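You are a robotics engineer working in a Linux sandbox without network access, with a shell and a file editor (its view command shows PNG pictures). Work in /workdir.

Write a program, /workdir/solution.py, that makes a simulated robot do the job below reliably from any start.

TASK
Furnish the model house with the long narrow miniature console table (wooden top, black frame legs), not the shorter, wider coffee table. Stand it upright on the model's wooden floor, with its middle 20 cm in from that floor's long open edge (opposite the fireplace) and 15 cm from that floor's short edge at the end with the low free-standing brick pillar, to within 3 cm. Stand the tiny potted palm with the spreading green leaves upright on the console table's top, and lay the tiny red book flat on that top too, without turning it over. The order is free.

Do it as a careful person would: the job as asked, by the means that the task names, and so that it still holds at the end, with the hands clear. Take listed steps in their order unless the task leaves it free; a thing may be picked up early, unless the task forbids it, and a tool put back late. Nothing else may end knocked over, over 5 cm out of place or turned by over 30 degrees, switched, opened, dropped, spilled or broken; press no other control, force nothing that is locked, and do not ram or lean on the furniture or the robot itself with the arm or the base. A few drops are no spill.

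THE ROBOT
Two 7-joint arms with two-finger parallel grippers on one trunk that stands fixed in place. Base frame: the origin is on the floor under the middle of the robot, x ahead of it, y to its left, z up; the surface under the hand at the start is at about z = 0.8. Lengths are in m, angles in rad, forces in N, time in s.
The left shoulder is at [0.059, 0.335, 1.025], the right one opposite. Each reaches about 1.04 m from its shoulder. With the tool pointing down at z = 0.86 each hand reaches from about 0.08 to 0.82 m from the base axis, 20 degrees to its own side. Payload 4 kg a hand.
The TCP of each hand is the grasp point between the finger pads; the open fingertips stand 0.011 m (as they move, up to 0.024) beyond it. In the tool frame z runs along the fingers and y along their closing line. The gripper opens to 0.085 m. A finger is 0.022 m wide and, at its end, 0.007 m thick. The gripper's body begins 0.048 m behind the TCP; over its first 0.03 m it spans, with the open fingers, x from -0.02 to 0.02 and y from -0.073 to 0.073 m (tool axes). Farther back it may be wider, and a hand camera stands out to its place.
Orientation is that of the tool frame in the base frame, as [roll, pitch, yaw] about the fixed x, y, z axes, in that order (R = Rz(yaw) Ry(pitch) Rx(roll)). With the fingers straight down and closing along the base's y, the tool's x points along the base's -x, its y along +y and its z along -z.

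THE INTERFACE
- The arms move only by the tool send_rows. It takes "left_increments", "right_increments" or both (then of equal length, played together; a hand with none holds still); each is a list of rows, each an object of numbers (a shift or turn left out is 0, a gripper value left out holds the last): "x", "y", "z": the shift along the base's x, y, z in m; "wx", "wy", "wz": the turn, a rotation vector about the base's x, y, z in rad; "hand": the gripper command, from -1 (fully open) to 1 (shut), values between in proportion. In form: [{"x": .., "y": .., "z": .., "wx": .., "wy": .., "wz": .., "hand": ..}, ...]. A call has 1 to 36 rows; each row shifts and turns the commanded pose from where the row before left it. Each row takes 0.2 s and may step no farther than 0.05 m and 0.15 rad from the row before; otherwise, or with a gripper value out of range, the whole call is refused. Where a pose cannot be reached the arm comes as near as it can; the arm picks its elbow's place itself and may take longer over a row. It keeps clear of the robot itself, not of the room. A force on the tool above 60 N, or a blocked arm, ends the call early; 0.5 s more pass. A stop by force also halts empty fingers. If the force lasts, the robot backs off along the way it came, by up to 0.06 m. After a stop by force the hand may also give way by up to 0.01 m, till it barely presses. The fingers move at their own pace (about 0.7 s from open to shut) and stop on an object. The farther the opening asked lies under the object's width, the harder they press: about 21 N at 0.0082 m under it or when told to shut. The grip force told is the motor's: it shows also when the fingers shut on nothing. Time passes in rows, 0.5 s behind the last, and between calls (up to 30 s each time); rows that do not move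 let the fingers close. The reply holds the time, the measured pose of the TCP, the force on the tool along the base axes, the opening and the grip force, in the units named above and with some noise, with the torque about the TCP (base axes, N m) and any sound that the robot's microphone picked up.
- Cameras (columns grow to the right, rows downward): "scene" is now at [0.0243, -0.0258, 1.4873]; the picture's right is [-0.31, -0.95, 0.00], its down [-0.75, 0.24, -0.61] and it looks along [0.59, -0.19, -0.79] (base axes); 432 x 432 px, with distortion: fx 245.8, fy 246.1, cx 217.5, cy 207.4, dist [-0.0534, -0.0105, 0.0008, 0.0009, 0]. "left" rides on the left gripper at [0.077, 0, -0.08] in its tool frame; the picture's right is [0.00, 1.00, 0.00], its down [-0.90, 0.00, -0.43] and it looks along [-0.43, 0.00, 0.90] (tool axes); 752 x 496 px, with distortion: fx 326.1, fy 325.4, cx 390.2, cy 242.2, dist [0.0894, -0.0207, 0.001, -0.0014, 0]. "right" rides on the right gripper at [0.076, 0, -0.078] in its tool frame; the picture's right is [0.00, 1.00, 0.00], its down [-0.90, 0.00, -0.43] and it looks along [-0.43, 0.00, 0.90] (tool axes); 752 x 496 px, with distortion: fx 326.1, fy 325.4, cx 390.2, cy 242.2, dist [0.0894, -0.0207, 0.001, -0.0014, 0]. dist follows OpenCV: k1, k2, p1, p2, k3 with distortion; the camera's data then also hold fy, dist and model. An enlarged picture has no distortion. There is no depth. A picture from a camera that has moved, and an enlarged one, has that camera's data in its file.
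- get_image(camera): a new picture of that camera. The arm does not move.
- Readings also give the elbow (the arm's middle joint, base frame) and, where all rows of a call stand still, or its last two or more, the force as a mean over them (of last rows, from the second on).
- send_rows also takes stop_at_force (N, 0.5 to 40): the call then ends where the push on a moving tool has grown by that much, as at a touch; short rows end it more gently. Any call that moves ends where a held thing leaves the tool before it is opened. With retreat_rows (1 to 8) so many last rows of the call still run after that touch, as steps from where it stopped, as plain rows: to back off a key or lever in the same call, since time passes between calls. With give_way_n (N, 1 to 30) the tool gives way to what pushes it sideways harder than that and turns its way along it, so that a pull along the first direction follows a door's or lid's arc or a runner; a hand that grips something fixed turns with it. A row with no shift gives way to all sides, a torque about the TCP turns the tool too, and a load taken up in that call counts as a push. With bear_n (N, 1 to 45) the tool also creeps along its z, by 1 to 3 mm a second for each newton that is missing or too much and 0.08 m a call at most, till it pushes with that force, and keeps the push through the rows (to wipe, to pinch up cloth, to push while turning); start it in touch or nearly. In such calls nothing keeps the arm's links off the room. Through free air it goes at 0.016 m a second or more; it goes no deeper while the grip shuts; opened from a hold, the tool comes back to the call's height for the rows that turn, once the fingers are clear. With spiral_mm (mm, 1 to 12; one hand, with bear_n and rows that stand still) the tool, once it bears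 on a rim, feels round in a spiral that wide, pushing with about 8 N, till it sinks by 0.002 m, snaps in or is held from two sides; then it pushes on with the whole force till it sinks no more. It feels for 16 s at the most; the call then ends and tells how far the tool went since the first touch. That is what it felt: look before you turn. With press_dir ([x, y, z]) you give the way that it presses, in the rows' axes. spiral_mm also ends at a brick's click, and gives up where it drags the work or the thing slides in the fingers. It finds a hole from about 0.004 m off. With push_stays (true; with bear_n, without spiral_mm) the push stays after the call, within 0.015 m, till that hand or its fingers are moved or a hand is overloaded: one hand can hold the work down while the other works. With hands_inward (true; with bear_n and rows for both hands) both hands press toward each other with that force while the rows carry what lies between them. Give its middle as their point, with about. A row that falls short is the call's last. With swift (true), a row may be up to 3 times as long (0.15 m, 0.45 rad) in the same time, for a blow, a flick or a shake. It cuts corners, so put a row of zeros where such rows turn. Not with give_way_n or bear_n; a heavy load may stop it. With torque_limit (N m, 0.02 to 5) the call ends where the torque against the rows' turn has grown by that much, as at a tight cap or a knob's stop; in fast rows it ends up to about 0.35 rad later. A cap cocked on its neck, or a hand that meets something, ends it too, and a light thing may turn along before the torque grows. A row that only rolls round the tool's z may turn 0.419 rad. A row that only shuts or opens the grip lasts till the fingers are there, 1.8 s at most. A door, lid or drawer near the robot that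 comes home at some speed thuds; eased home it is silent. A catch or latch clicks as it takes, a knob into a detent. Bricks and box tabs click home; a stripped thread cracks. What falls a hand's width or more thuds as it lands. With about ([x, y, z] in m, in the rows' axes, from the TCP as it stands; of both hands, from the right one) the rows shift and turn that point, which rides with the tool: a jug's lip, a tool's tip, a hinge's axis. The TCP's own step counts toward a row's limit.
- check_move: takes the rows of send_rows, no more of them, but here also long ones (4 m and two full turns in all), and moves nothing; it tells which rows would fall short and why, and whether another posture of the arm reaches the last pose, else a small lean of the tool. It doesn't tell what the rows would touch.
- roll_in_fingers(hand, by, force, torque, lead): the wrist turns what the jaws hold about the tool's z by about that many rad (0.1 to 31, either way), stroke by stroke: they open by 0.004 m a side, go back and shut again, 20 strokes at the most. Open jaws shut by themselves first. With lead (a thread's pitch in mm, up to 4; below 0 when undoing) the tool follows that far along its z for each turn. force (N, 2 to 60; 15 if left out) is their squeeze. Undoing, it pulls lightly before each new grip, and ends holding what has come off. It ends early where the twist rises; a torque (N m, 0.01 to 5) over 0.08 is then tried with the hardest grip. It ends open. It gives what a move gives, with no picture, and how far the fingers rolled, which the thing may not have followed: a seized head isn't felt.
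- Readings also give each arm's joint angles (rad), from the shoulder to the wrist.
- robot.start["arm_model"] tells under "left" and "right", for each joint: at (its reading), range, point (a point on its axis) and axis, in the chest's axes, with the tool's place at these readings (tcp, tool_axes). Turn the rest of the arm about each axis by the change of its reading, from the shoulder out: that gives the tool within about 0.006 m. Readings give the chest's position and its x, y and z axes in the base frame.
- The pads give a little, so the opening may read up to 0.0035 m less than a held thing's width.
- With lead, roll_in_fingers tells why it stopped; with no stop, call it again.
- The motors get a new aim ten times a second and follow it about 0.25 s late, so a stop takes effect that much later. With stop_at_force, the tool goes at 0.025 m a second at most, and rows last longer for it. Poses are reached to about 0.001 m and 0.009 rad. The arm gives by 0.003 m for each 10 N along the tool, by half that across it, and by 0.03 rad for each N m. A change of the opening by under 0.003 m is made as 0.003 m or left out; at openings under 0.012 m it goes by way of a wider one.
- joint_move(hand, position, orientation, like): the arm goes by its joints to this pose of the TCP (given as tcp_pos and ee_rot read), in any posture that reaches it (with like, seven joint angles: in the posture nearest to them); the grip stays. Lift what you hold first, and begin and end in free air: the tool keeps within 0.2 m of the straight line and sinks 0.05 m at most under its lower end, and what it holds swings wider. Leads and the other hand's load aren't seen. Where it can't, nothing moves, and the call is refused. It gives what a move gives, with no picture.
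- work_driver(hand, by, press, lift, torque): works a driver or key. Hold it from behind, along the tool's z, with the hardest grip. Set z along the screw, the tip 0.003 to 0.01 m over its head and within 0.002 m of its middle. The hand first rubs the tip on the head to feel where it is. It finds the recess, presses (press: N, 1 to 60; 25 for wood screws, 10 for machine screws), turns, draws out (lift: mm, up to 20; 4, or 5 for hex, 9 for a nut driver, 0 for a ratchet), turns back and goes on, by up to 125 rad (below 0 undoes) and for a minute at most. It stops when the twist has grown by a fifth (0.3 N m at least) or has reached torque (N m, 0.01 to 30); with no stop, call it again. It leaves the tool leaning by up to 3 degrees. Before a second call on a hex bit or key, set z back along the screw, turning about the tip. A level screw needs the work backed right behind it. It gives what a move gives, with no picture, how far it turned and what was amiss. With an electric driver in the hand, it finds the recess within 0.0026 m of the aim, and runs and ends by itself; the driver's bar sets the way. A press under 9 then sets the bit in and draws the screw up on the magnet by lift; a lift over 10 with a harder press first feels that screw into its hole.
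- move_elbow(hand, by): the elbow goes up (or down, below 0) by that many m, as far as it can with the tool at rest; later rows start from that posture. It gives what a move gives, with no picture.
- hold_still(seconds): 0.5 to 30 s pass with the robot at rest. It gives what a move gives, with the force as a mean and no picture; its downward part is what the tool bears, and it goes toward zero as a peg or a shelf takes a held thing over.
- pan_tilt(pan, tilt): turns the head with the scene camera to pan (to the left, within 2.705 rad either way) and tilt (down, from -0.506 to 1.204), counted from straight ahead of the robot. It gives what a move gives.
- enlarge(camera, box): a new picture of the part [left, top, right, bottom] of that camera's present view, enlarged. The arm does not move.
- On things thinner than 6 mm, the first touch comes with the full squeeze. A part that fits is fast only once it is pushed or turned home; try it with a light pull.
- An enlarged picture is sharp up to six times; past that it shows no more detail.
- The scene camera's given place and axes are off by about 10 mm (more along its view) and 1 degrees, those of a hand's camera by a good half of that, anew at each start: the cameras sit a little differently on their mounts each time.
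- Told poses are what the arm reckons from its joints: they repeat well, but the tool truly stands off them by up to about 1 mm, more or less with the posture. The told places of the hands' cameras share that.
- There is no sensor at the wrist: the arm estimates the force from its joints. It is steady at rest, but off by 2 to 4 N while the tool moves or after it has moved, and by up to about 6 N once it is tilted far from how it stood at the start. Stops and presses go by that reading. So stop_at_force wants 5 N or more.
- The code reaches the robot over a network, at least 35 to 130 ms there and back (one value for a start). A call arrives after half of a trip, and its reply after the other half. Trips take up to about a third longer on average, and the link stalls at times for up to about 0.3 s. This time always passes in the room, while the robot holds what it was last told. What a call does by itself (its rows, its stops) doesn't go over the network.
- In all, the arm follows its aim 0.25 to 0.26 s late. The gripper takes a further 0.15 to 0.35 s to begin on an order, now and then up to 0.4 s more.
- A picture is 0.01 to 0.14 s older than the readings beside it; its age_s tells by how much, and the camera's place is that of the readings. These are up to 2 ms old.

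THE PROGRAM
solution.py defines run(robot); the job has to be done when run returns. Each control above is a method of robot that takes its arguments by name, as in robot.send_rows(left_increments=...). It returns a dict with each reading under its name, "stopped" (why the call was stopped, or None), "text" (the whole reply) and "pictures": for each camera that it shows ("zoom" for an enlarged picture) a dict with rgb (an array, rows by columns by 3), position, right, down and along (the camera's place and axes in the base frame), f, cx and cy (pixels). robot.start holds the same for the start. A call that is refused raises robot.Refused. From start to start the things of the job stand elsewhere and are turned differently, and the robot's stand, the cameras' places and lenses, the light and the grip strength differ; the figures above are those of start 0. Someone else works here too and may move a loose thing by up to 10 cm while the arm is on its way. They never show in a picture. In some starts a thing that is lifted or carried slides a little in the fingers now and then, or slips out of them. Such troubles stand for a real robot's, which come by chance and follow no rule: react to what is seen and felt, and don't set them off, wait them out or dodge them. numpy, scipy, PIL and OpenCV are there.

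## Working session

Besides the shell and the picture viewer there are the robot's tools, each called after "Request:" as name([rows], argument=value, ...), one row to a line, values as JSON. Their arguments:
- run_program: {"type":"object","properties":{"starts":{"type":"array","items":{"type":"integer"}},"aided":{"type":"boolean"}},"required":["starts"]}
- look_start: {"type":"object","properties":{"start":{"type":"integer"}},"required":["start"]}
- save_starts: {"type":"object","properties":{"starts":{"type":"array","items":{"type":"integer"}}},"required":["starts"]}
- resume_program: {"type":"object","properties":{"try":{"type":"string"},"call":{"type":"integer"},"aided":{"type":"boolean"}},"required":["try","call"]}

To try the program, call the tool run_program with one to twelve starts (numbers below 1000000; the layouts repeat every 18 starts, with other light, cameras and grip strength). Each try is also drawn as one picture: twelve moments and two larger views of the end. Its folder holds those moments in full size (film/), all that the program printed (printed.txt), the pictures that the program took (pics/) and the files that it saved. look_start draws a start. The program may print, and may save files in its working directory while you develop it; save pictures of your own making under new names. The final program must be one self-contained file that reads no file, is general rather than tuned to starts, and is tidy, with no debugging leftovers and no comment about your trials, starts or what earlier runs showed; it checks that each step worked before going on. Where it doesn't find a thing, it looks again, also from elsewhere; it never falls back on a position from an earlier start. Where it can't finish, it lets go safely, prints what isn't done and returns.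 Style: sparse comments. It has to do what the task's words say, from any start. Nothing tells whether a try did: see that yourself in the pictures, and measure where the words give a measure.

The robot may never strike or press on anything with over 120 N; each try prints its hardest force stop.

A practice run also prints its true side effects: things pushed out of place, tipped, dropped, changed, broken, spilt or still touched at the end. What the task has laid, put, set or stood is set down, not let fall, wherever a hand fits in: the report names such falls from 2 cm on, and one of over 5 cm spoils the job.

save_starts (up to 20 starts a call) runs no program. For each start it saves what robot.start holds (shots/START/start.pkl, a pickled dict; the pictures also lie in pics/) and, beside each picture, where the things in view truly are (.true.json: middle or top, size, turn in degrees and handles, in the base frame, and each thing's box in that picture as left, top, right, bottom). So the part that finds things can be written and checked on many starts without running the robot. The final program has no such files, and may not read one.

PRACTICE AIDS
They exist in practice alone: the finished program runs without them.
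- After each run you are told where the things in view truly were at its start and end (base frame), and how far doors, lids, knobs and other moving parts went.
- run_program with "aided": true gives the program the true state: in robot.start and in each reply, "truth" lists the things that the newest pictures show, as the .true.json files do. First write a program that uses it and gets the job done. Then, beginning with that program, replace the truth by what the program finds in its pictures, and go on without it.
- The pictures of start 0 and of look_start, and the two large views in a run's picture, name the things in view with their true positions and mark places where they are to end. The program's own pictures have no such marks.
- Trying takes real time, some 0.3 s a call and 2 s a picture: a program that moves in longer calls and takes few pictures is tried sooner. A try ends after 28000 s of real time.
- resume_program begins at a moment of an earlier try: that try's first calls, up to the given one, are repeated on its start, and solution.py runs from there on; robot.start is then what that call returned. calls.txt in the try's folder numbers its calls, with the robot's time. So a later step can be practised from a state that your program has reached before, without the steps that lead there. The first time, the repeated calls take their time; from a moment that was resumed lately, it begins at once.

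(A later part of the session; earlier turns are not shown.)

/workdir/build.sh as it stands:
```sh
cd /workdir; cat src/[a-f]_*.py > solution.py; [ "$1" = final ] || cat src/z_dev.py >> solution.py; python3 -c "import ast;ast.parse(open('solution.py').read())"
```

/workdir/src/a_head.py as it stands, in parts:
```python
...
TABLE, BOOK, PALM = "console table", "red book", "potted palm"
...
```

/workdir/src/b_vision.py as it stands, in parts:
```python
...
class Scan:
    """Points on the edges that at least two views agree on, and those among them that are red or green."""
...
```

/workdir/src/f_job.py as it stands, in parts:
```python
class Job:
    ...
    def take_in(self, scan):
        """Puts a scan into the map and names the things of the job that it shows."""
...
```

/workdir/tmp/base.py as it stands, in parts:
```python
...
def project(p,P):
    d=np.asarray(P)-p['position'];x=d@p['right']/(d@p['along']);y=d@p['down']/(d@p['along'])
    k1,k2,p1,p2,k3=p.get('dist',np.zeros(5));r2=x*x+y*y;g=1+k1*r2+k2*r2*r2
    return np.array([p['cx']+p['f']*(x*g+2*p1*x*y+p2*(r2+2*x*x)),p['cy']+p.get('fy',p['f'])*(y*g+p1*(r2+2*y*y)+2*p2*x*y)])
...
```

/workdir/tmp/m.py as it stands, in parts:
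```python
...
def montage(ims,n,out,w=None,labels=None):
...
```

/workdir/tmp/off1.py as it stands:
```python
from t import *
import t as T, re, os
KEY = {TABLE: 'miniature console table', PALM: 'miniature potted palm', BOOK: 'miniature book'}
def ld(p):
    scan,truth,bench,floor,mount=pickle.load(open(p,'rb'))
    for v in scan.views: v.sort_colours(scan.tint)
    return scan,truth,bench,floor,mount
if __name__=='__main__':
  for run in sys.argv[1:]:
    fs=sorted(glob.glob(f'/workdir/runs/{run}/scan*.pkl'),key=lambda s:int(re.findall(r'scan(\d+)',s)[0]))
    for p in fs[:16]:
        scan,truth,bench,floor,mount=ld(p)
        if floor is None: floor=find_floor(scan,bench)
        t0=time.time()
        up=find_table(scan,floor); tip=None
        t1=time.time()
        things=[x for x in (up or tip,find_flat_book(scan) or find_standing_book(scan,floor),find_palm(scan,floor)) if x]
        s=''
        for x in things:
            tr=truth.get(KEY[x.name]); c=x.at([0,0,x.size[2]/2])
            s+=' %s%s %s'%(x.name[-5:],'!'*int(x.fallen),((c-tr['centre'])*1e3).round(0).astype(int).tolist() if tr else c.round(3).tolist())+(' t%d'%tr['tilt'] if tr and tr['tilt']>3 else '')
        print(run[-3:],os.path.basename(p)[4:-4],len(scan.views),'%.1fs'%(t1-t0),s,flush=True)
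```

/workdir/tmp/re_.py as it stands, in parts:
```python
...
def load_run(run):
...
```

Request:
run_program(starts=[153,154,155,156,157,158,159,160,161,162,163,164])

```text
start 153: the program ran to its end; ended at 373 s after 212 calls; force stops 0; side effects: none; picture: runs/033_start153/film.png
truly, at the start (base frame, m): miniature console table middle [0.56, 0.05, 0.818], turned 92.0 degrees; model right room floor top [0.435, -0.1, 0.812], turned 90.0 degrees; miniature potted palm middle [0.49, 0.254, 0.811], turned -70.0 degrees; miniature console top top [0.56, 0.05, 0.837], turned 92.0 degrees; miniature book middle [0.647, 0.189, 0.802], turned -86.0 degrees; miniature grey sofa middle [0.456, -0.255, 0.832], turned 94.0 degrees; resin armchair print middle [0.415, 0.361, 0.822], turned -180.0 degrees; miniature armchair middle [0.425, 0.065, 0.818], turned -175.0 degrees; soft dusting brush middle [0.525, 0.296, 0.805], turned 179.0 degrees; miniature cushion middle [0.668, 0.042, 0.804], turned 102.0 degrees; plywood floor panel middle [0.535, 0.44, 0.804], turned 91.0 degrees; curing box door middle [0.39, 0.596, 0.952], turned to 0.0 degrees (shut 0.0, open 115.0); miniature coffee table middle [0.54, 0.115, 0.81], turned 87.0 degrees; grey paint pot lid middle [0.505, 0.55, 0.853], turned 90.0 degrees; resin footstool print middle [0.415, 0.436, 0.815], turned -180.0 degrees; steel drip tray middle [0.415, 0.396, 0.806], turned 90.0 degrees
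truly, at the end (base frame, m): miniature console table middle [0.451, -0.147, 0.831], turned 90.0 degrees; model right room floor top [0.435, -0.1, 0.812], turned 90.0 degrees; miniature potted palm middle [0.455, -0.147, 0.86], turned 8.0 degrees; miniature console top top [0.451, -0.147, 0.849], turned 90.0 degrees; miniature book middle [0.415, -0.147, 0.851], turned -90.0 degrees; miniature armchair middle [0.425, 0.065, 0.818], turned -175.0 degrees; miniature armchair middle [0.42, 0.145, 0.818], turned 170.0 degrees; miniature coffee table middle [0.54, 0.115, 0.81], turned 87.0 degrees; miniature rug middle [0.276, 0.088, 0.801], its own corners [[0.346, 0.033, 0.801], [0.347, 0.132, 0.801], [0.208, 0.14, 0.801], [0.207, 0.042, 0.801]], 100% lying open; miniature grey sofa middle [0.456, -0.255, 0.832], turned 94.0 degrees; miniature floor lamp middle [0.495, 0.2, 0.841], turned 90.0 degrees; miniature vase middle [0.565, 0.17, 0.808], turned 90.0 degrees; floor veneer strip middle [0.38, 0.225, 0.801], turned -180.0 degrees; miniature cushion middle [0.668, 0.042, 0.804], turned 102.0 degrees; model house middle [0.45, -0.36, 1.006], turned 90.0 degrees; miniature fruit bowl middle [0.565, 0.205, 0.804], turned 90.0 degrees
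truly, parts that move: curing box door turns from 0 (shut) to 115 (open) degrees: 0 at the start, 0 to 0 on the way, 0 at the end; miniature lamp switch slides from 0 (shut) to 4 (open) mm: 0 at the start, 0 to 0 on the way, 0 at the end; keep box lid turns from 0 (shut) to 105 (open) degrees: -0 at the start, -0 to -0 on the way, -0 at the end
Setback: the red book slipped out
Setback: the red book slipped out
Setback: the red book is no longer where it was seen
Done.

start 154: the program ran to its end; ended at 308 s after 164 calls; force stops 0; side effects: none; picture: runs/033_start154/film.png
truly, at the start (base frame, m): miniature console table middle [0.581, 0.063, 0.818], turned 92.0 degrees; model right room floor top [0.485, -0.1, 0.812], turned 90.0 degrees; miniature potted palm middle [0.641, 0.248, 0.811], turned 46.0 degrees; miniature console top top [0.581, 0.063, 0.837], turned 92.0 degrees; miniature book middle [0.588, 0.253, 0.802], turned -72.0 degrees; miniature grey sofa middle [0.506, -0.255, 0.832], turned 94.0 degrees; resin armchair print middle [0.465, 0.361, 0.822], turned -180.0 degrees; miniature floor lamp middle [0.545, 0.2, 0.841], turned 90.0 degrees; floor veneer strip middle [0.43, 0.257, 0.801], turned -178.0 degrees; floor veneer strip middle [0.43, 0.225, 0.801], turned -180.0 degrees; keep box lid middle [0.294, 0.25, 0.858], turned to -0.0 degrees (shut 0.0, open 105.0); soft dusting brush middle [0.575, 0.296, 0.805], turned 179.0 degrees; miniature armchair middle [0.47, 0.145, 0.818], turned 170.0 degrees; steel drip tray middle [0.465, 0.396, 0.806], turned 90.0 degrees; model house middle [0.5, -0.36, 1.006], turned 90.0 degrees; miniature lamp switch middle [0.558, 0.198, 0.803], slid to 0.0 (shut 0.0,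 open 0.004)
truly, at the end (base frame, m): miniature console table middle [0.498, -0.147, 0.831], turned 90.0 degrees; model right room floor top [0.485, -0.1, 0.812], turned 90.0 degrees; miniature potted palm middle [0.502, -0.147, 0.86], turned 122.0 degrees; miniature console top top [0.498, -0.147, 0.849], turned 90.0 degrees; miniature book middle [0.463, -0.148, 0.851], turned -90.0 degrees; miniature armchair middle [0.475, 0.065, 0.818], turned -175.0 degrees; miniature rug middle [0.326, 0.088, 0.801], its own corners [[0.396, 0.033, 0.801], [0.397, 0.132, 0.801], [0.258, 0.14, 0.801], [0.257, 0.042, 0.801]], 100% lying open; miniature armchair middle [0.47, 0.145, 0.818], turned 170.0 degrees; miniature grey sofa middle [0.506, -0.255, 0.832], turned 94.0 degrees; miniature coffee table middle [0.59, 0.115, 0.81], turned 87.0 degrees; miniature floor lamp middle [0.545, 0.2, 0.841], turned 90.0 degrees; model house middle [0.5, -0.36, 1.006], turned 90.0 degrees; floor veneer strip middle [0.43, 0.225, 0.801], turned -180.0 degrees; keep box lid middle [0.294, 0.25, 0.858], turned to -0.0 degrees (shut 0.0, open 105.0); miniature vase middle [0.615, 0.17, 0.808], turned 90.0 degrees; floor veneer strip middle [0.43, 0.257, 0.801], turned -178.0 degrees
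truly, parts that move: keep box lid turns from 0 (shut) to 105 (open) degrees: -0 at the start, -0 to -0 on the way, -0 at the end; miniature lamp switch slides from 0 (shut) to 4 (open) mm: 0 at the start, 0 to 0 on the way, 0 at the end
Setback: the red book slipped out
Done.

start 155: the program ran to its end; ended at 300 s after 165 calls; force stops 0; side effects: none; picture: runs/033_start155/film.png
truly, at the start (base frame, m): miniature console table middle [0.529, 0.032, 0.818], turned 92.0 degrees; model right room floor top [0.435, -0.1, 0.812], turned 90.0 degrees; miniature potted palm middle [0.617, 0.134, 0.811], turned -120.0 degrees; miniature console top top [0.529, 0.032, 0.837], turned 92.0 degrees; miniature book middle [0.449, 0.225, 0.802], turned 119.0 degrees; miniature floor lamp middle [0.495, 0.2, 0.841], turned 90.0 degrees; miniature armchair middle [0.42, 0.145, 0.818], turned 170.0 degrees; floor veneer strip middle [0.38, 0.225, 0.801], turned -180.0 degrees; keep box lid middle [0.244, 0.25, 0.858], turned to -0.0 degrees (shut 0.0, open 105.0); floor veneer strip middle [0.38, 0.257, 0.801], turned -178.0 degrees; miniature armchair middle [0.425, 0.065, 0.818], turned -175.0 degrees; miniature coffee table middle [0.54, 0.115, 0.81], turned 87.0 degrees; miniature grey sofa middle [0.456, -0.255, 0.832], turned 94.0 degrees; soft dusting brush middle [0.525, 0.296, 0.805], turned 179.0 degrees; resin armchair print middle [0.415, 0.361, 0.822], turned -180.0 degrees; miniature vase middle [0.565, 0.17, 0.808], turned 90.0 degrees
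truly, at the end (base frame, m): miniature console table middle [0.449, -0.149, 0.831], turned 90.0 degrees; model right room floor top [0.435, -0.1, 0.812], turned 90.0 degrees; miniature potted palm middle [0.454, -0.149, 0.86], turned -158.0 degrees; miniature console top top [0.449, -0.149, 0.849], turned 90.0 degrees; miniature book middle [0.414, -0.15, 0.851], turned 90.0 degrees; miniature armchair middle [0.425, 0.065, 0.818], turned -175.0 degrees; miniature armchair middle [0.42, 0.145, 0.818], turned 170.0 degrees; miniature rug middle [0.276, 0.088, 0.801], its own corners [[0.346, 0.033, 0.801], [0.347, 0.132, 0.801], [0.208, 0.14, 0.801], [0.207, 0.042, 0.801]], 100% lying open; miniature grey sofa middle [0.456, -0.255, 0.832], turned 94.0 degrees; miniature coffee table middle [0.54, 0.115, 0.81], turned 87.0 degrees; miniature floor lamp middle [0.495, 0.2, 0.841], turned 90.0 degrees; model house middle [0.45, -0.36, 1.006], turned 90.0 degrees; floor veneer strip middle [0.38, 0.225, 0.801], turned -180.0 degrees; miniature vase middle [0.565, 0.17, 0.808], turned 90.0 degrees; keep box lid middle [0.244, 0.25, 0.858], turned to -0.0 degrees (shut 0.0, open 105.0); miniature cushion middle [0.668, 0.042, 0.804], turned 102.0 degrees
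truly, parts that move: keep box lid turns from 0 (shut) to 105 (open) degrees: -0 at the start, -0 to -0 on the way, -0 at the end; miniature lamp switch slides from 0 (shut) to 4 (open) mm: 0 at the start, 0 to 0 on the way, 0 at the end
Setback: the red book is no longer where it was seen
Done.

start 156: the program ran to its end; ended at 259 s after 137 calls; force stops 0; side effects: none; picture: runs/033_start156/film.png
truly, at the start (base frame, m): miniature console table middle [0.557, 0.085, 0.818], turned 92.0 degrees; model right room floor top [0.435, -0.05, 0.812], turned 90.0 degrees; miniature potted palm middle [0.706, 0.181, 0.811], turned -168.0 degrees; miniature console top top [0.557, 0.085, 0.837], turned 92.0 degrees; miniature book middle [0.394, 0.253, 0.802], turned -104.0 degrees; miniature grey sofa middle [0.456, -0.205, 0.832], turned 94.0 degrees; miniature floor lamp middle [0.495, 0.25, 0.841], turned 90.0 degrees; resin armchair print middle [0.415, 0.411, 0.822], turned -180.0 degrees; soft dusting brush middle [0.525, 0.346, 0.805], turned 179.0 degrees; floor veneer strip middle [0.38, 0.307, 0.801], turned -178.0 degrees; floor veneer strip middle [0.38, 0.275, 0.801], turned -180.0 degrees; miniature armchair middle [0.42, 0.195, 0.818], turned 170.0 degrees; model house middle [0.45, -0.31, 1.006], turned 90.0 degrees; keep box lid middle [0.244, 0.3, 0.858], turned to -0.0 degrees (shut 0.0, open 105.0); steel drip tray middle [0.415, 0.446, 0.806], turned 90.0 degrees; miniature fruit bowl middle [0.565, 0.255, 0.804], turned 90.0 degrees
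truly, at the end (base frame, m): miniature console table middle [0.451, -0.097, 0.831], turned 90.0 degrees; model right room floor top [0.435, -0.05, 0.812], turned 90.0 degrees; miniature potted palm middle [0.456, -0.098, 0.86], turned -95.0 degrees; miniature console top top [0.451, -0.097, 0.849], turned 90.0 degrees; miniature book middle [0.416, -0.098, 0.851], turned -90.0 degrees; miniature armchair middle [0.425, 0.115, 0.818], turned -175.0 degrees; miniature armchair middle [0.42, 0.195, 0.818], turned 170.0 degrees; miniature coffee table middle [0.54, 0.165, 0.81], turned 87.0 degrees; miniature rug middle [0.276, 0.138, 0.801], its own corners [[0.346, 0.084, 0.801], [0.346, 0.182, 0.801], [0.208, 0.19, 0.801], [0.207, 0.092, 0.801]], 100% lying open; miniature grey sofa middle [0.456, -0.205, 0.832], turned 94.0 degrees; miniature floor lamp middle [0.495, 0.25, 0.841], turned 90.0 degrees; miniature vase middle [0.565, 0.22, 0.808], turned 90.0 degrees; model house middle [0.45, -0.31, 1.006], turned 90.0 degrees; floor veneer strip middle [0.38, 0.275, 0.801], turned -180.0 degrees; miniature fruit bowl middle [0.565, 0.255, 0.804], turned 90.0 degrees; keep box lid middle [0.244, 0.3, 0.858], turned to -0.0 degrees (shut 0.0, open 105.0)
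truly, parts that move: keep box lid turns from 0 (shut) to 105 (open) degrees: -0 at the start, -0 to -0 on the way, -0 at the end; miniature lamp switch slides from 0 (shut) to 4 (open) mm: 0 at the start, 0 to 0 on the way, 0 at the end
Done.

start 157: the program ran to its end; ended at 292 s after 162 calls; force stops 0; side effects: none; picture: runs/033_start157/film.png
truly, at the start (base frame, m): miniature console table middle [0.588, 0.039, 0.818], turned 92.0 degrees; model right room floor top [0.485, -0.1, 0.812], turned 90.0 degrees; miniature potted palm middle [0.7, 0.092, 0.811], turned 161.0 degrees; miniature console top top [0.588, 0.039, 0.837], turned 92.0 degrees; miniature book middle [0.585, 0.22, 0.802], turned 97.0 degrees; miniature box tree middle [0.353, -0.263, 0.928], turned 90.0 degrees; keep box lid middle [0.294, 0.25, 0.858], turned to -0.0 degrees (shut 0.0, open 105.0); miniature grey sofa middle [0.506, -0.255, 0.832], turned 94.0 degrees; miniature armchair middle [0.47, 0.145, 0.818], turned 170.0 degrees; floor veneer strip middle [0.43, 0.225, 0.801], turned -180.0 degrees; miniature armchair middle [0.475, 0.065, 0.818], turned -175.0 degrees; floor veneer strip middle [0.43, 0.257, 0.801], turned -178.0 degrees; miniature floor lamp middle [0.545, 0.2, 0.841], turned 90.0 degrees; wooden keep box middle [0.29, 0.25, 0.827], turned 90.0 degrees; model house middle [0.5, -0.36, 1.006], turned 90.0 degrees; resin armchair print middle [0.465, 0.361, 0.822], turned -180.0 degrees
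truly, at the end (base frame, m): miniature console table middle [0.5, -0.147, 0.831], turned 90.0 degrees; model right room floor top [0.485, -0.1, 0.812], turned 90.0 degrees; miniature potted palm middle [0.52, -0.145, 0.86], turned 140.0 degrees; miniature console top top [0.5, -0.147, 0.849], turned 90.0 degrees; miniature book middle [0.466, -0.148, 0.851], turned 90.0 degrees; miniature armchair middle [0.475, 0.065, 0.818], turned -175.0 degrees; miniature rug middle [0.326, 0.088, 0.801], its own corners [[0.396, 0.033, 0.801], [0.397, 0.132, 0.801], [0.258, 0.14, 0.801], [0.257, 0.042, 0.801]], 100% lying open; miniature armchair middle [0.47, 0.145, 0.818], turned 170.0 degrees; miniature grey sofa middle [0.506, -0.255, 0.832], turned 94.0 degrees; miniature coffee table middle [0.59, 0.115, 0.81], turned 87.0 degrees; miniature floor lamp middle [0.545, 0.2, 0.841], turned 90.0 degrees; model house middle [0.5, -0.36, 1.006], turned 90.0 degrees; floor veneer strip middle [0.43, 0.225, 0.801], turned -180.0 degrees; keep box lid middle [0.294, 0.25, 0.858], turned to -0.0 degrees (shut 0.0, open 105.0); miniature vase middle [0.615, 0.17, 0.808], turned 90.0 degrees; floor veneer strip middle [0.43, 0.257, 0.801], turned -178.0 degrees
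truly, parts that move: keep box lid turns from 0 (shut) to 105 (open) degrees: -0 at the start, -0 to -0 on the way, -0 at the end; miniature lamp switch slides from 0 (shut) to 4 (open) mm: 0 at the start, 0 to 0 on the way, 0 at the end
Setback: the fingers missed the potted palm
Done.

start 158: the program ran to its end; ended at 256 s after 136 calls; force stops 0; side effects: none; picture: runs/033_start158/film.png
truly, at the start (base frame, m): miniature console table middle [0.595, -0.02, 0.818], turned 92.0 degrees; model right room floor top [0.485, -0.15, 0.812], turned 90.0 degrees; miniature potted palm middle [0.699, 0.128, 0.811], turned 124.0 degrees; miniature console top top [0.595, -0.02, 0.837], turned 92.0 degrees; miniature book middle [0.557, 0.019, 0.802], turned -38.0 degrees; miniature floor lamp middle [0.545, 0.15, 0.841], turned 90.0 degrees; miniature box tree middle [0.353, -0.313, 0.928], turned 90.0 degrees; miniature armchair middle [0.47, 0.095, 0.818], turned 170.0 degrees; miniature coffee table middle [0.59, 0.065, 0.81], turned 87.0 degrees; miniature vase middle [0.615, 0.12, 0.808], turned 90.0 degrees; miniature fruit bowl middle [0.615, 0.155, 0.804], turned 90.0 degrees; soft dusting brush middle [0.575, 0.246, 0.805], turned 179.0 degrees; floor veneer strip middle [0.43, 0.175, 0.801], turned -180.0 degrees; miniature armchair middle [0.475, 0.015, 0.818], turned -175.0 degrees; floor veneer strip middle [0.43, 0.207, 0.801], turned -178.0 degrees; miniature book middle [0.664, 0.137, 0.802], turned 100.0 degrees
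truly, at the end (base frame, m): miniature console table middle [0.498, -0.2, 0.831], turned 89.0 degrees; model right room floor top [0.485, -0.15, 0.812], turned 90.0 degrees; miniature potted palm middle [0.503, -0.201, 0.86], turned 91.0 degrees; miniature console top top [0.498, -0.2, 0.849], turned 89.0 degrees; miniature book middle [0.465, -0.199, 0.851], turned -91.0 degrees; miniature armchair middle [0.475, 0.015, 0.818], turned -175.0 degrees; miniature armchair middle [0.47, 0.095, 0.818], turned 170.0 degrees; miniature coffee table middle [0.59, 0.065, 0.81], turned 87.0 degrees; miniature rug middle [0.326, 0.038, 0.801], its own corners [[0.396, -0.016, 0.801], [0.396, 0.082, 0.801], [0.258, 0.09, 0.801], [0.257, -0.008, 0.801]], 100% lying open; miniature grey sofa middle [0.507, -0.305, 0.832], turned 94.0 degrees; miniature floor lamp middle [0.545, 0.15, 0.841], turned 90.0 degrees; miniature vase middle [0.615, 0.12, 0.808], turned 90.0 degrees; model house middle [0.5, -0.41, 1.006], turned 90.0 degrees; floor veneer strip middle [0.43, 0.175, 0.801], turned -180.0 degrees; miniature cushion middle [0.718, -0.008, 0.804], turned 102.0 degrees; miniature fruit bowl middle [0.615, 0.155, 0.804], turned 90.0 degrees
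truly, parts that move: keep box lid turns from 0 (shut) to 105 (open) degrees: -0 at the start, -0 to -0 on the way, -0 at the end; miniature lamp switch slides from 0 (shut) to 4 (open) mm: 0 at the start, 0 to 0 on the way, 0 at the end; curing box door turns from 0 (shut) to 115 (open) degrees: 0 at the start, 0 to 0 on the way, 0 at the end
Done.

start 159: the program ran to its end; ended at 991 s after 601 calls; force stops 0; side effects: palm tipped; picture: runs/033_start159/film.png
truly, at the start (base frame, m): miniature console table middle [0.56, 0.013, 0.818], turned 92.0 degrees; model right room floor top [0.435, -0.15, 0.812], turned 90.0 degrees; miniature potted palm middle [0.638, 0.135, 0.811], turned 30.0 degrees; miniature console top top [0.56, 0.013, 0.837], turned 92.0 degrees; miniature book middle [0.609, 0.187, 0.802], turned -150.0 degrees; miniature grey sofa middle [0.456, -0.305, 0.832], turned 94.0 degrees; miniature armchair middle [0.425, 0.015, 0.818], turned -175.0 degrees; miniature floor lamp middle [0.495, 0.15, 0.841], turned 90.0 degrees; keep box lid middle [0.244, 0.2, 0.858], turned to -0.0 degrees (shut 0.0, open 105.0); resin armchair print middle [0.415, 0.311, 0.822], turned -180.0 degrees; floor veneer strip middle [0.38, 0.207, 0.801], turned -178.0 degrees; floor veneer strip middle [0.38, 0.175, 0.801], turned -180.0 degrees; miniature armchair middle [0.42, 0.095, 0.818], turned 170.0 degrees; miniature log middle [0.313, -0.32, 0.844], turned 90.0 degrees; miniature log middle [0.311, -0.328, 0.847], turned 90.0 degrees; soft dusting brush middle [0.525, 0.246, 0.805], turned 179.0 degrees
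truly, at the end (base frame, m): miniature console table middle [0.449, -0.197, 0.831], turned 90.0 degrees; model right room floor top [0.435, -0.15, 0.812], turned 90.0 degrees; miniature potted palm middle [0.476, -0.199, 0.818], turned 21.0 degrees; miniature console top top [0.449, -0.197, 0.849], turned 90.0 degrees; miniature book middle [0.419, -0.198, 0.851], turned -90.0 degrees; miniature armchair middle [0.425, 0.015, 0.818], turned -175.0 degrees; miniature armchair middle [0.42, 0.095, 0.818], turned 170.0 degrees; miniature coffee table middle [0.54, 0.062, 0.81], turned 88.0 degrees; miniature rug middle [0.276, 0.038, 0.801], its own corners [[0.346, -0.017, 0.801], [0.347, 0.082, 0.801], [0.208, 0.09, 0.801], [0.207, -0.008, 0.801]], 100% lying open; miniature grey sofa middle [0.456, -0.305, 0.832], turned 94.0 degrees; miniature floor lamp middle [0.495, 0.15, 0.841], turned 90.0 degrees; miniature vase middle [0.565, 0.12, 0.808], turned 90.0 degrees; floor veneer strip middle [0.38, 0.175, 0.801], turned -180.0 degrees; model house middle [0.45, -0.41, 1.006], turned 90.0 degrees; miniature fruit bowl middle [0.565, 0.155, 0.804], turned 90.0 degrees; keep box lid middle [0.244, 0.2, 0.858], turned to -0.0 degrees (shut 0.0, open 105.0)
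truly, parts that move: keep box lid turns from 0 (shut) to 105 (open) degrees: -0 at the start, -0 to -0 on the way, -0 at the end; miniature lamp switch slides from 0 (shut) to 4 (open) mm: 0 at the start, 0 to 0 on the way, 0 at the end; curing box door turns from 0 (shut) to 115 (open) degrees: 0 at the start, 0 to 0 on the way, 0 at the end
Setback: the console table is no longer where it was seen
Setback: the console table slipped out
Setback: the console table slipped out
Setback: the potted palm slipped out
Setback: the potted palm was not found
Setback: the potted palm was not found
Not done: potted palm

start 160: the program ran to its end; ended at 438 s after 242 calls; force stops 0; side effects: none; picture: runs/033_start160/film.png
truly, at the start (base frame, m): miniature console table middle [0.541, 0.248, 0.818], turned 92.0 degrees; model right room floor top [0.435, -0.1, 0.812], turned 90.0 degrees; miniature potted palm middle [0.619, 0.059, 0.811], turned 58.0 degrees; miniature console top top [0.541, 0.248, 0.837], turned 92.0 degrees; miniature book middle [0.617, 0.023, 0.802], turned -91.0 degrees; miniature grey sofa middle [0.456, -0.255, 0.832], turned 94.0 degrees; miniature floor lamp middle [0.495, 0.2, 0.841], turned 90.0 degrees; model house middle [0.45, -0.36, 1.006], turned 90.0 degrees; miniature armchair middle [0.42, 0.145, 0.818], turned 170.0 degrees; keep box lid middle [0.244, 0.25, 0.858], turned to -0.0 degrees (shut 0.0, open 105.0); floor veneer strip middle [0.38, 0.225, 0.801], turned -180.0 degrees; floor veneer strip middle [0.38, 0.257, 0.801], turned -178.0 degrees; resin armchair print middle [0.415, 0.361, 0.822], turned -180.0 degrees; soft dusting brush middle [0.525, 0.296, 0.805], turned 179.0 degrees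; miniature armchair middle [0.425, 0.065, 0.818], turned -175.0 degrees; miniature coffee table middle [0.54, 0.115, 0.81], turned 87.0 degrees
truly, at the end (base frame, m): miniature console table middle [0.449, -0.148, 0.831], turned 89.0 degrees; model right room floor top [0.435, -0.1, 0.812], turned 90.0 degrees; miniature potted palm middle [0.455, -0.148, 0.86], turned 113.0 degrees; miniature console top top [0.449, -0.148, 0.849], turned 89.0 degrees; miniature book middle [0.414, -0.148, 0.851], turned -90.0 degrees; miniature armchair middle [0.425, 0.065, 0.818], turned -175.0 degrees; miniature coffee table middle [0.54, 0.115, 0.81], turned 87.0 degrees; miniature armchair middle [0.42, 0.145, 0.818], turned 170.0 degrees; miniature grey sofa middle [0.456, -0.255, 0.832], turned 94.0 degrees; miniature rug middle [0.276, 0.088, 0.801], its own corners [[0.346, 0.033, 0.801], [0.347, 0.132, 0.801], [0.208, 0.14, 0.801], [0.207, 0.042, 0.801]], 100% lying open; miniature floor lamp middle [0.495, 0.2, 0.841], turned 90.0 degrees; miniature cushion middle [0.668, 0.042, 0.804], turned 102.0 degrees; miniature vase middle [0.565, 0.17, 0.808], turned 90.0 degrees; model house middle [0.45, -0.36, 1.006], turned 90.0 degrees; floor veneer strip middle [0.38, 0.225, 0.801], turned -180.0 degrees; miniature fruit bowl middle [0.565, 0.205, 0.804], turned 90.0 degrees
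truly, parts that move: keep box lid turns from 0 (shut) to 105 (open) degrees: -0 at the start, -0 to -0 on the way, -0 at the end; miniature lamp switch slides from 0 (shut) to 4 (open) mm: 0 at the start, 0 to 0 on the way, 0 at the end
Setback: the console table is no longer where it was seen
Setback: the red book could not be brought to its place
Done.

start 161: the program ran to its end; ended at 340 s after 189 calls; force stops 0; side effects: palm tipped; picture: runs/033_start161/film.png
truly, at the start (base frame, m): miniature console table middle [0.625, -0.02, 0.818], turned 92.0 degrees; model right room floor top [0.485, -0.15, 0.812], turned 90.0 degrees; miniature potted palm middle [0.54, 0.012, 0.811], turned 179.0 degrees; miniature console top top [0.625, -0.02, 0.837], turned 92.0 degrees; miniature book middle [0.645, 0.146, 0.802], turned -13.0 degrees; miniature grey sofa middle [0.506, -0.305, 0.832], turned 94.0 degrees; keep box lid middle [0.294, 0.2, 0.858], turned to -0.0 degrees (shut 0.0, open 105.0); miniature armchair middle [0.47, 0.095, 0.818], turned 170.0 degrees; model house middle [0.5, -0.41, 1.006], turned 90.0 degrees; miniature floor lamp middle [0.545, 0.15, 0.841], turned 90.0 degrees; miniature armchair middle [0.475, 0.015, 0.818], turned -175.0 degrees; floor veneer strip middle [0.43, 0.175, 0.801], turned -180.0 degrees; floor veneer strip middle [0.43, 0.207, 0.801], turned -178.0 degrees; wooden keep box middle [0.29, 0.2, 0.827], turned 90.0 degrees; miniature lamp switch middle [0.558, 0.148, 0.803], slid to 0.0 (shut 0.0, open 0.004); resin armchair print middle [0.465, 0.311, 0.822], turned -180.0 degrees
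truly, at the end (base frame, m): miniature console table middle [0.501, -0.204, 0.831], turned 90.0 degrees; model right room floor top [0.485, -0.15, 0.812], turned 90.0 degrees; miniature potted palm middle [0.51, -0.203, 0.859], turned -60.0 degrees; miniature console top top [0.501, -0.204, 0.849], turned 90.0 degrees; miniature book middle [0.468, -0.204, 0.851], turned -90.0 degrees; miniature armchair middle [0.475, 0.015, 0.818], turned -175.0 degrees; miniature coffee table middle [0.59, 0.065, 0.81], turned 87.0 degrees; miniature grey sofa middle [0.506, -0.305, 0.832], turned 94.0 degrees; miniature armchair middle [0.47, 0.095, 0.818], turned 170.0 degrees; miniature rug middle [0.326, 0.038, 0.801], its own corners [[0.396, -0.017, 0.801], [0.397, 0.082, 0.801], [0.258, 0.09, 0.801], [0.257, -0.008, 0.801]], 100% lying open; miniature floor lamp middle [0.545, 0.15, 0.841], turned 90.0 degrees; miniature cushion middle [0.718, -0.008, 0.804], turned 102.0 degrees; miniature vase middle [0.615, 0.12, 0.808], turned 90.0 degrees; model house middle [0.5, -0.41, 1.006], turned 90.0 degrees; floor veneer strip middle [0.43, 0.175, 0.801], turned -180.0 degrees; miniature fruit bowl middle [0.615, 0.155, 0.804], turned 90.0 degrees
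truly, parts that move: keep box lid turns from 0 (shut) to 105 (open) degrees: -0 at the start, -0 to -0 on the way, -0 at the end; miniature lamp switch slides from 0 (shut) to 4 (open) mm: 0 at the start, 0 to 0 on the way, 0 at the end; curing box door turns from 0 (shut) to 115 (open) degrees: 0 at the start, 0 to 0 on the way, 0 at the end
Setback: the console table slipped out
Setback: the potted palm slipped out
Done.

start 162: the program ran to its end; ended at 1316 s after 784 calls; force stops 0; side effects: palm tipped; picture: runs/033_start162/film.png
truly, at the start (base frame, m): miniature console table middle [0.61, 0.0, 0.818], turned 92.0 degrees; model right room floor top [0.485, -0.15, 0.812], turned 90.0 degrees; miniature potted palm middle [0.549, 0.114, 0.811], turned -29.0 degrees; miniature console top top [0.61, 0.0, 0.837], turned 92.0 degrees; miniature book middle [0.461, 0.152, 0.802], turned -50.0 degrees; resin armchair print middle [0.465, 0.311, 0.822], turned -180.0 degrees; miniature grey sofa middle [0.506, -0.305, 0.832], turned 94.0 degrees; miniature floor lamp middle [0.545, 0.15, 0.841], turned 90.0 degrees; soft dusting brush middle [0.575, 0.246, 0.805], turned 179.0 degrees; floor veneer strip middle [0.43, 0.207, 0.801], turned -178.0 degrees; floor veneer strip middle [0.43, 0.175, 0.801], turned -180.0 degrees; steel drip tray middle [0.465, 0.346, 0.806], turned 90.0 degrees; keep box lid middle [0.294, 0.2, 0.858], turned to -0.0 degrees (shut 0.0, open 105.0); miniature log middle [0.363, -0.32, 0.844], turned 90.0 degrees; resin footstool print middle [0.465, 0.386, 0.815], turned -180.0 degrees; model house middle [0.5, -0.41, 1.006], turned 90.0 degrees
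truly, at the end (base frame, m): miniature console table middle [0.501, -0.196, 0.831], turned 90.0 degrees; model right room floor top [0.485, -0.15, 0.812], turned 90.0 degrees; miniature potted palm middle [0.499, -0.19, 0.82], turned -47.0 degrees; miniature console top top [0.501, -0.196, 0.849], turned 90.0 degrees; miniature book middle [0.464, -0.196, 0.851], turned -94.0 degrees; miniature armchair middle [0.475, 0.015, 0.818], turned -175.0 degrees; miniature armchair middle [0.47, 0.093, 0.818], turned 172.0 degrees; miniature rug middle [0.326, 0.038, 0.801], its own corners [[0.396, -0.017, 0.801], [0.397, 0.082, 0.801], [0.258, 0.09, 0.801], [0.257, -0.008, 0.801]], 100% lying open; miniature coffee table middle [0.59, 0.065, 0.81], turned 87.0 degrees; miniature grey sofa middle [0.506, -0.305, 0.832], turned 94.0 degrees; miniature floor lamp middle [0.545, 0.15, 0.841], turned 90.0 degrees; floor veneer strip middle [0.426, 0.171, 0.801], turned 180.0 degrees; miniature vase middle [0.615, 0.12, 0.808], turned 90.0 degrees; model house middle [0.5, -0.41, 1.006], turned 90.0 degrees; keep box lid middle [0.294, 0.2, 0.858], turned to -0.0 degrees (shut 0.0, open 105.0); miniature cushion middle [0.718, -0.008, 0.804], turned 102.0 degrees
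truly, parts that move: keep box lid turns from 0 (shut) to 105 (open) degrees: -0 at the start, -0 to -0 on the way, -0 at the end; miniature lamp switch slides from 0 (shut) to 4 (open) mm: 0 at the start, 0 to 0 on the way, 0 at the end; curing box door turns from 0 (shut) to 115 (open) degrees: 0 at the start, 0 to 0 on the way, 0 at the end
Setback: the fingers missed the red book
Setback: the fingers missed the red book
Setback: the fingers missed the red book
Setback: the fingers missed the red book
Setback: no room to take the red book
Setback: the fingers missed the red book
Setback: the fingers missed the red book
Setback: the red book slipped out
Setback: the potted palm slipped out
Setback: the potted palm slipped out
Setback: the fingers missed the potted palm
Setback: no room to take the potted palm
Setback: the potted palm slipped out
Setback: the potted palm was not found
Setback: the potted palm was not found
Not done: potted palm

start 163: the program ran to its end; ended at 485 s after 292 calls; force stops 0; side effects: none; picture: runs/033_start163/film.png
truly, at the start (base frame, m): miniature console table middle [0.625, 0.047, 0.818], turned 92.0 degrees; model right room floor top [0.485, -0.1, 0.812], turned 90.0 degrees; miniature potted palm middle [0.651, 0.095, 0.811], turned -167.0 degrees; miniature console top top [0.625, 0.047, 0.837], turned 92.0 degrees; miniature book middle [0.529, 0.161, 0.802], turned -22.0 degrees; miniature box tree middle [0.353, -0.263, 0.928], turned 90.0 degrees; resin armchair print middle [0.465, 0.361, 0.822], turned -180.0 degrees; miniature floor lamp middle [0.545, 0.2, 0.841], turned 90.0 degrees; floor veneer strip middle [0.43, 0.257, 0.801], turned -178.0 degrees; floor veneer strip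 middle [0.43, 0.225, 0.801], turned -180.0 degrees; soft dusting brush middle [0.575, 0.296, 0.805], turned 179.0 degrees; keep box lid middle [0.294, 0.25, 0.858], turned to -0.0 degrees (shut 0.0, open 105.0); miniature armchair middle [0.47, 0.145, 0.818], turned 170.0 degrees; steel drip tray middle [0.465, 0.396, 0.806], turned 90.0 degrees; miniature grey sofa middle [0.507, -0.255, 0.832], turned 94.0 degrees; resin footstool print middle [0.465, 0.436, 0.815], turned -180.0 degrees
truly, at the end (base frame, m): miniature console table middle [0.499, -0.147, 0.831], turned 90.0 degrees; model right room floor top [0.485, -0.1, 0.812], turned 90.0 degrees; miniature potted palm middle [0.503, -0.148, 0.86], turned -173.0 degrees; miniature console top top [0.499, -0.147, 0.849], turned 90.0 degrees; miniature book middle [0.464, -0.148, 0.851], turned -89.0 degrees; miniature armchair middle [0.475, 0.065, 0.818], turned -175.0 degrees; miniature armchair middle [0.47, 0.145, 0.818], turned 170.0 degrees; miniature rug middle [0.326, 0.088, 0.801], its own corners [[0.396, 0.034, 0.801], [0.396, 0.132, 0.801], [0.258, 0.14, 0.801], [0.257, 0.042, 0.801]], 100% lying open; miniature coffee table middle [0.59, 0.115, 0.81], turned 86.0 degrees; miniature grey sofa middle [0.507, -0.255, 0.832], turned 94.0 degrees; miniature floor lamp middle [0.545, 0.2, 0.841], turned 90.0 degrees; model house middle [0.5, -0.36, 1.006], turned 90.0 degrees; floor veneer strip middle [0.43, 0.225, 0.801], turned -180.0 degrees; miniature vase middle [0.615, 0.17, 0.808], turned 90.0 degrees; keep box lid middle [0.294, 0.25, 0.858], turned to -0.0 degrees (shut 0.0, open 105.0); miniature cushion middle [0.718, 0.042, 0.804], turned 102.0 degrees
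truly, parts that move: keep box lid turns from 0 (shut) to 105 (open) degrees: -0 at the start, -0 to -0 on the way, -0 at the end; miniature lamp switch slides from 0 (shut) to 4 (open) mm: 0 at the start, 0 to 0 on the way, 0 at the end
Setback: the red book is no longer where it was seen
Setback: no room to take the red book
Setback: no room to take the red book
Setback: no room to take the red book
Setback: no room to take the red book
Setback: no room to take the red book
Setback: no room to take the red book
Setback: no room to take the red book
Setback: no room to take the red book
Done.

start 164: the program ran to its end; ended at 260 s after 138 calls; force stops 0; side effects: none; picture: runs/033_start164/film.png
truly, at the start (base frame, m): miniature console table middle [0.557, 0.082, 0.818], turned 92.0 degrees; model right room floor top [0.435, -0.05, 0.812], turned 90.0 degrees; miniature potted palm middle [0.517, 0.291, 0.811], turned 74.0 degrees; miniature console top top [0.557, 0.082, 0.837], turned 92.0 degrees; miniature book middle [0.473, 0.162, 0.802], turned -39.0 degrees; miniature grey sofa middle [0.456, -0.205, 0.832], turned 94.0 degrees; miniature floor lamp middle [0.495, 0.25, 0.841], turned 90.0 degrees; resin armchair print middle [0.415, 0.411, 0.822], turned -180.0 degrees; model house middle [0.45, -0.31, 1.006], turned 90.0 degrees; soft dusting brush middle [0.525, 0.346, 0.805], turned 179.0 degrees; miniature log middle [0.313, -0.22, 0.844], turned 90.0 degrees; floor veneer strip middle [0.38, 0.307, 0.801], turned -178.0 degrees; miniature log middle [0.311, -0.228, 0.847], turned 90.0 degrees; floor veneer strip middle [0.38, 0.275, 0.801], turned -180.0 degrees; miniature log middle [0.311, -0.235, 0.844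], turned 90.0 degrees; miniature log middle [0.311, -0.215, 0.834], turned 90.0 degrees
truly, at the end (base frame, m): miniature console table middle [0.45, -0.1, 0.831], turned 90.0 degrees; model right room floor top [0.435, -0.05, 0.812], turned 90.0 degrees; miniature potted palm middle [0.456, -0.101, 0.86], turned 15.0 degrees; miniature console top top [0.45, -0.1, 0.849], turned 90.0 degrees; miniature book middle [0.414, -0.1, 0.851], turned 90.0 degrees; miniature armchair middle [0.425, 0.115, 0.818], turned -175.0 degrees; miniature armchair middle [0.42, 0.195, 0.818], turned 170.0 degrees; miniature coffee table middle [0.54, 0.165, 0.81], turned 87.0 degrees; miniature rug middle [0.276, 0.138, 0.801], its own corners [[0.346, 0.084, 0.801], [0.346, 0.182, 0.801], [0.208, 0.19, 0.801], [0.207, 0.092, 0.801]], 100% lying open; miniature grey sofa middle [0.456, -0.205, 0.832], turned 94.0 degrees; miniature floor lamp middle [0.495, 0.25, 0.841], turned 90.0 degrees; miniature vase middle [0.565, 0.22, 0.808], turned 90.0 degrees; model house middle [0.45, -0.31, 1.006], turned 90.0 degrees; floor veneer strip middle [0.38, 0.275, 0.801], turned -180.0 degrees; miniature cushion middle [0.668, 0.092, 0.804], turned 102.0 degrees; miniature fruit bowl middle [0.565, 0.255, 0.804], turned 90.0 degrees
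truly, parts that move: keep box lid turns from 0 (shut) to 105 (open) degrees: -0 at the start, -0 to -0 on the way, -0 at the end; miniature lamp switch slides from 0 (shut) to 4 (open) mm: 0 at the start, 0 to 0 on the way, 0 at the end
Done.
```

```bash
cd /workdir/tmp && sh ../build.sh && cat > crop.py <<'E'
from re_ import *
def crop(v,p,half,n=300):
    u,w=v.project(p); f=v.K[0,0]*half/np.linalg.norm(v.origin-p); h=n/2
    return cv2.warpAffine(v.rgb[...,::-1].copy(),np.array([[h/f,0,h-u*h/f],[0,h/f,h-w*h/f]]),(n,n),flags=cv2.INTER_CUBIC)
E
cat > l161.py <<'E'
from crop import *
ims=[];lab=[]
for run,p in (('033_start161',[.51,-.203,.859]),('033_start159',[.476,-.199,.818]),('033_start162',[.499,-.19,.82])):
    job,calls,view,Z=load_run(run); n=len(calls)
    for k in range(n-4,n): ims.append(crop(view(k),np.array(p),.03)); lab.append(run[-3:]+' %d'%k)
    scan=Scan([view(k) for k in range(n-4,n)],job.bench,job.tint); pickle.dump((scan,{},job.bench,job.floor,job.arm.mount),open(f's{run[-3:]}_end.pkl','wb'))
    print(run,[(k,t.foot.round(4),t.fallen) for k,t in job.take_in(scan).items()],len(scan.coloured[PALM]))
    print([(k,calls[k]) for k in range(n) if Z[k]<1.1])
montage(ims,4,'a.png',None,lab)
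E
python l161.py
```

```text
033_start161 [('console table', array([ 0.5021, -0.2043,  0.8128]), False), ('red book', array([ 0.4675, -0.2037,  0.8494]), np.False_), ('potted palm', array([ 0.508 , -0.2037,  0.8524]), False)] 182
[(27, (60, 109.1)), (36, (86, 152.3)), (45, (113, 200.1)), (54, (143, 257.9)), (63, (171, 306.1))]
033_start159 [('console table', array([ 0.4479, -0.1961,  0.814 ]), False), ('red book', array([ 0.4186, -0.1964,  0.8505]), np.False_)] 0
[(27, (60, 109.1)), (44, (97, 162.8)), (53, (123, 209.0)), (62, (149, 258.8)), (71, (180, 311.9)), (80, (227, 389.8)), (89, (254, 438.6)), (98, (284, 498.4))]
033_start162 [('console table', array([ 0.4997, -0.1957,  0.813 ]), False), ('red book', array([ 0.4634, -0.1953,  0.8494]), np.False_)] 0
[(27, (60, 110.2)), (36, (87, 162.6)), (45, (115, 216.2)), (54, (143, 270.0)), (63, (171, 319.7)), (80, (216, 395.7)), (89, (244, 445.6)), (98, (272, 495.0)), (107, (301, 551.1)), (116, (329, 603.7)), (125, (363, 661.9)), (134, (398, 721.3)), (151, (442, 789.8))]
```

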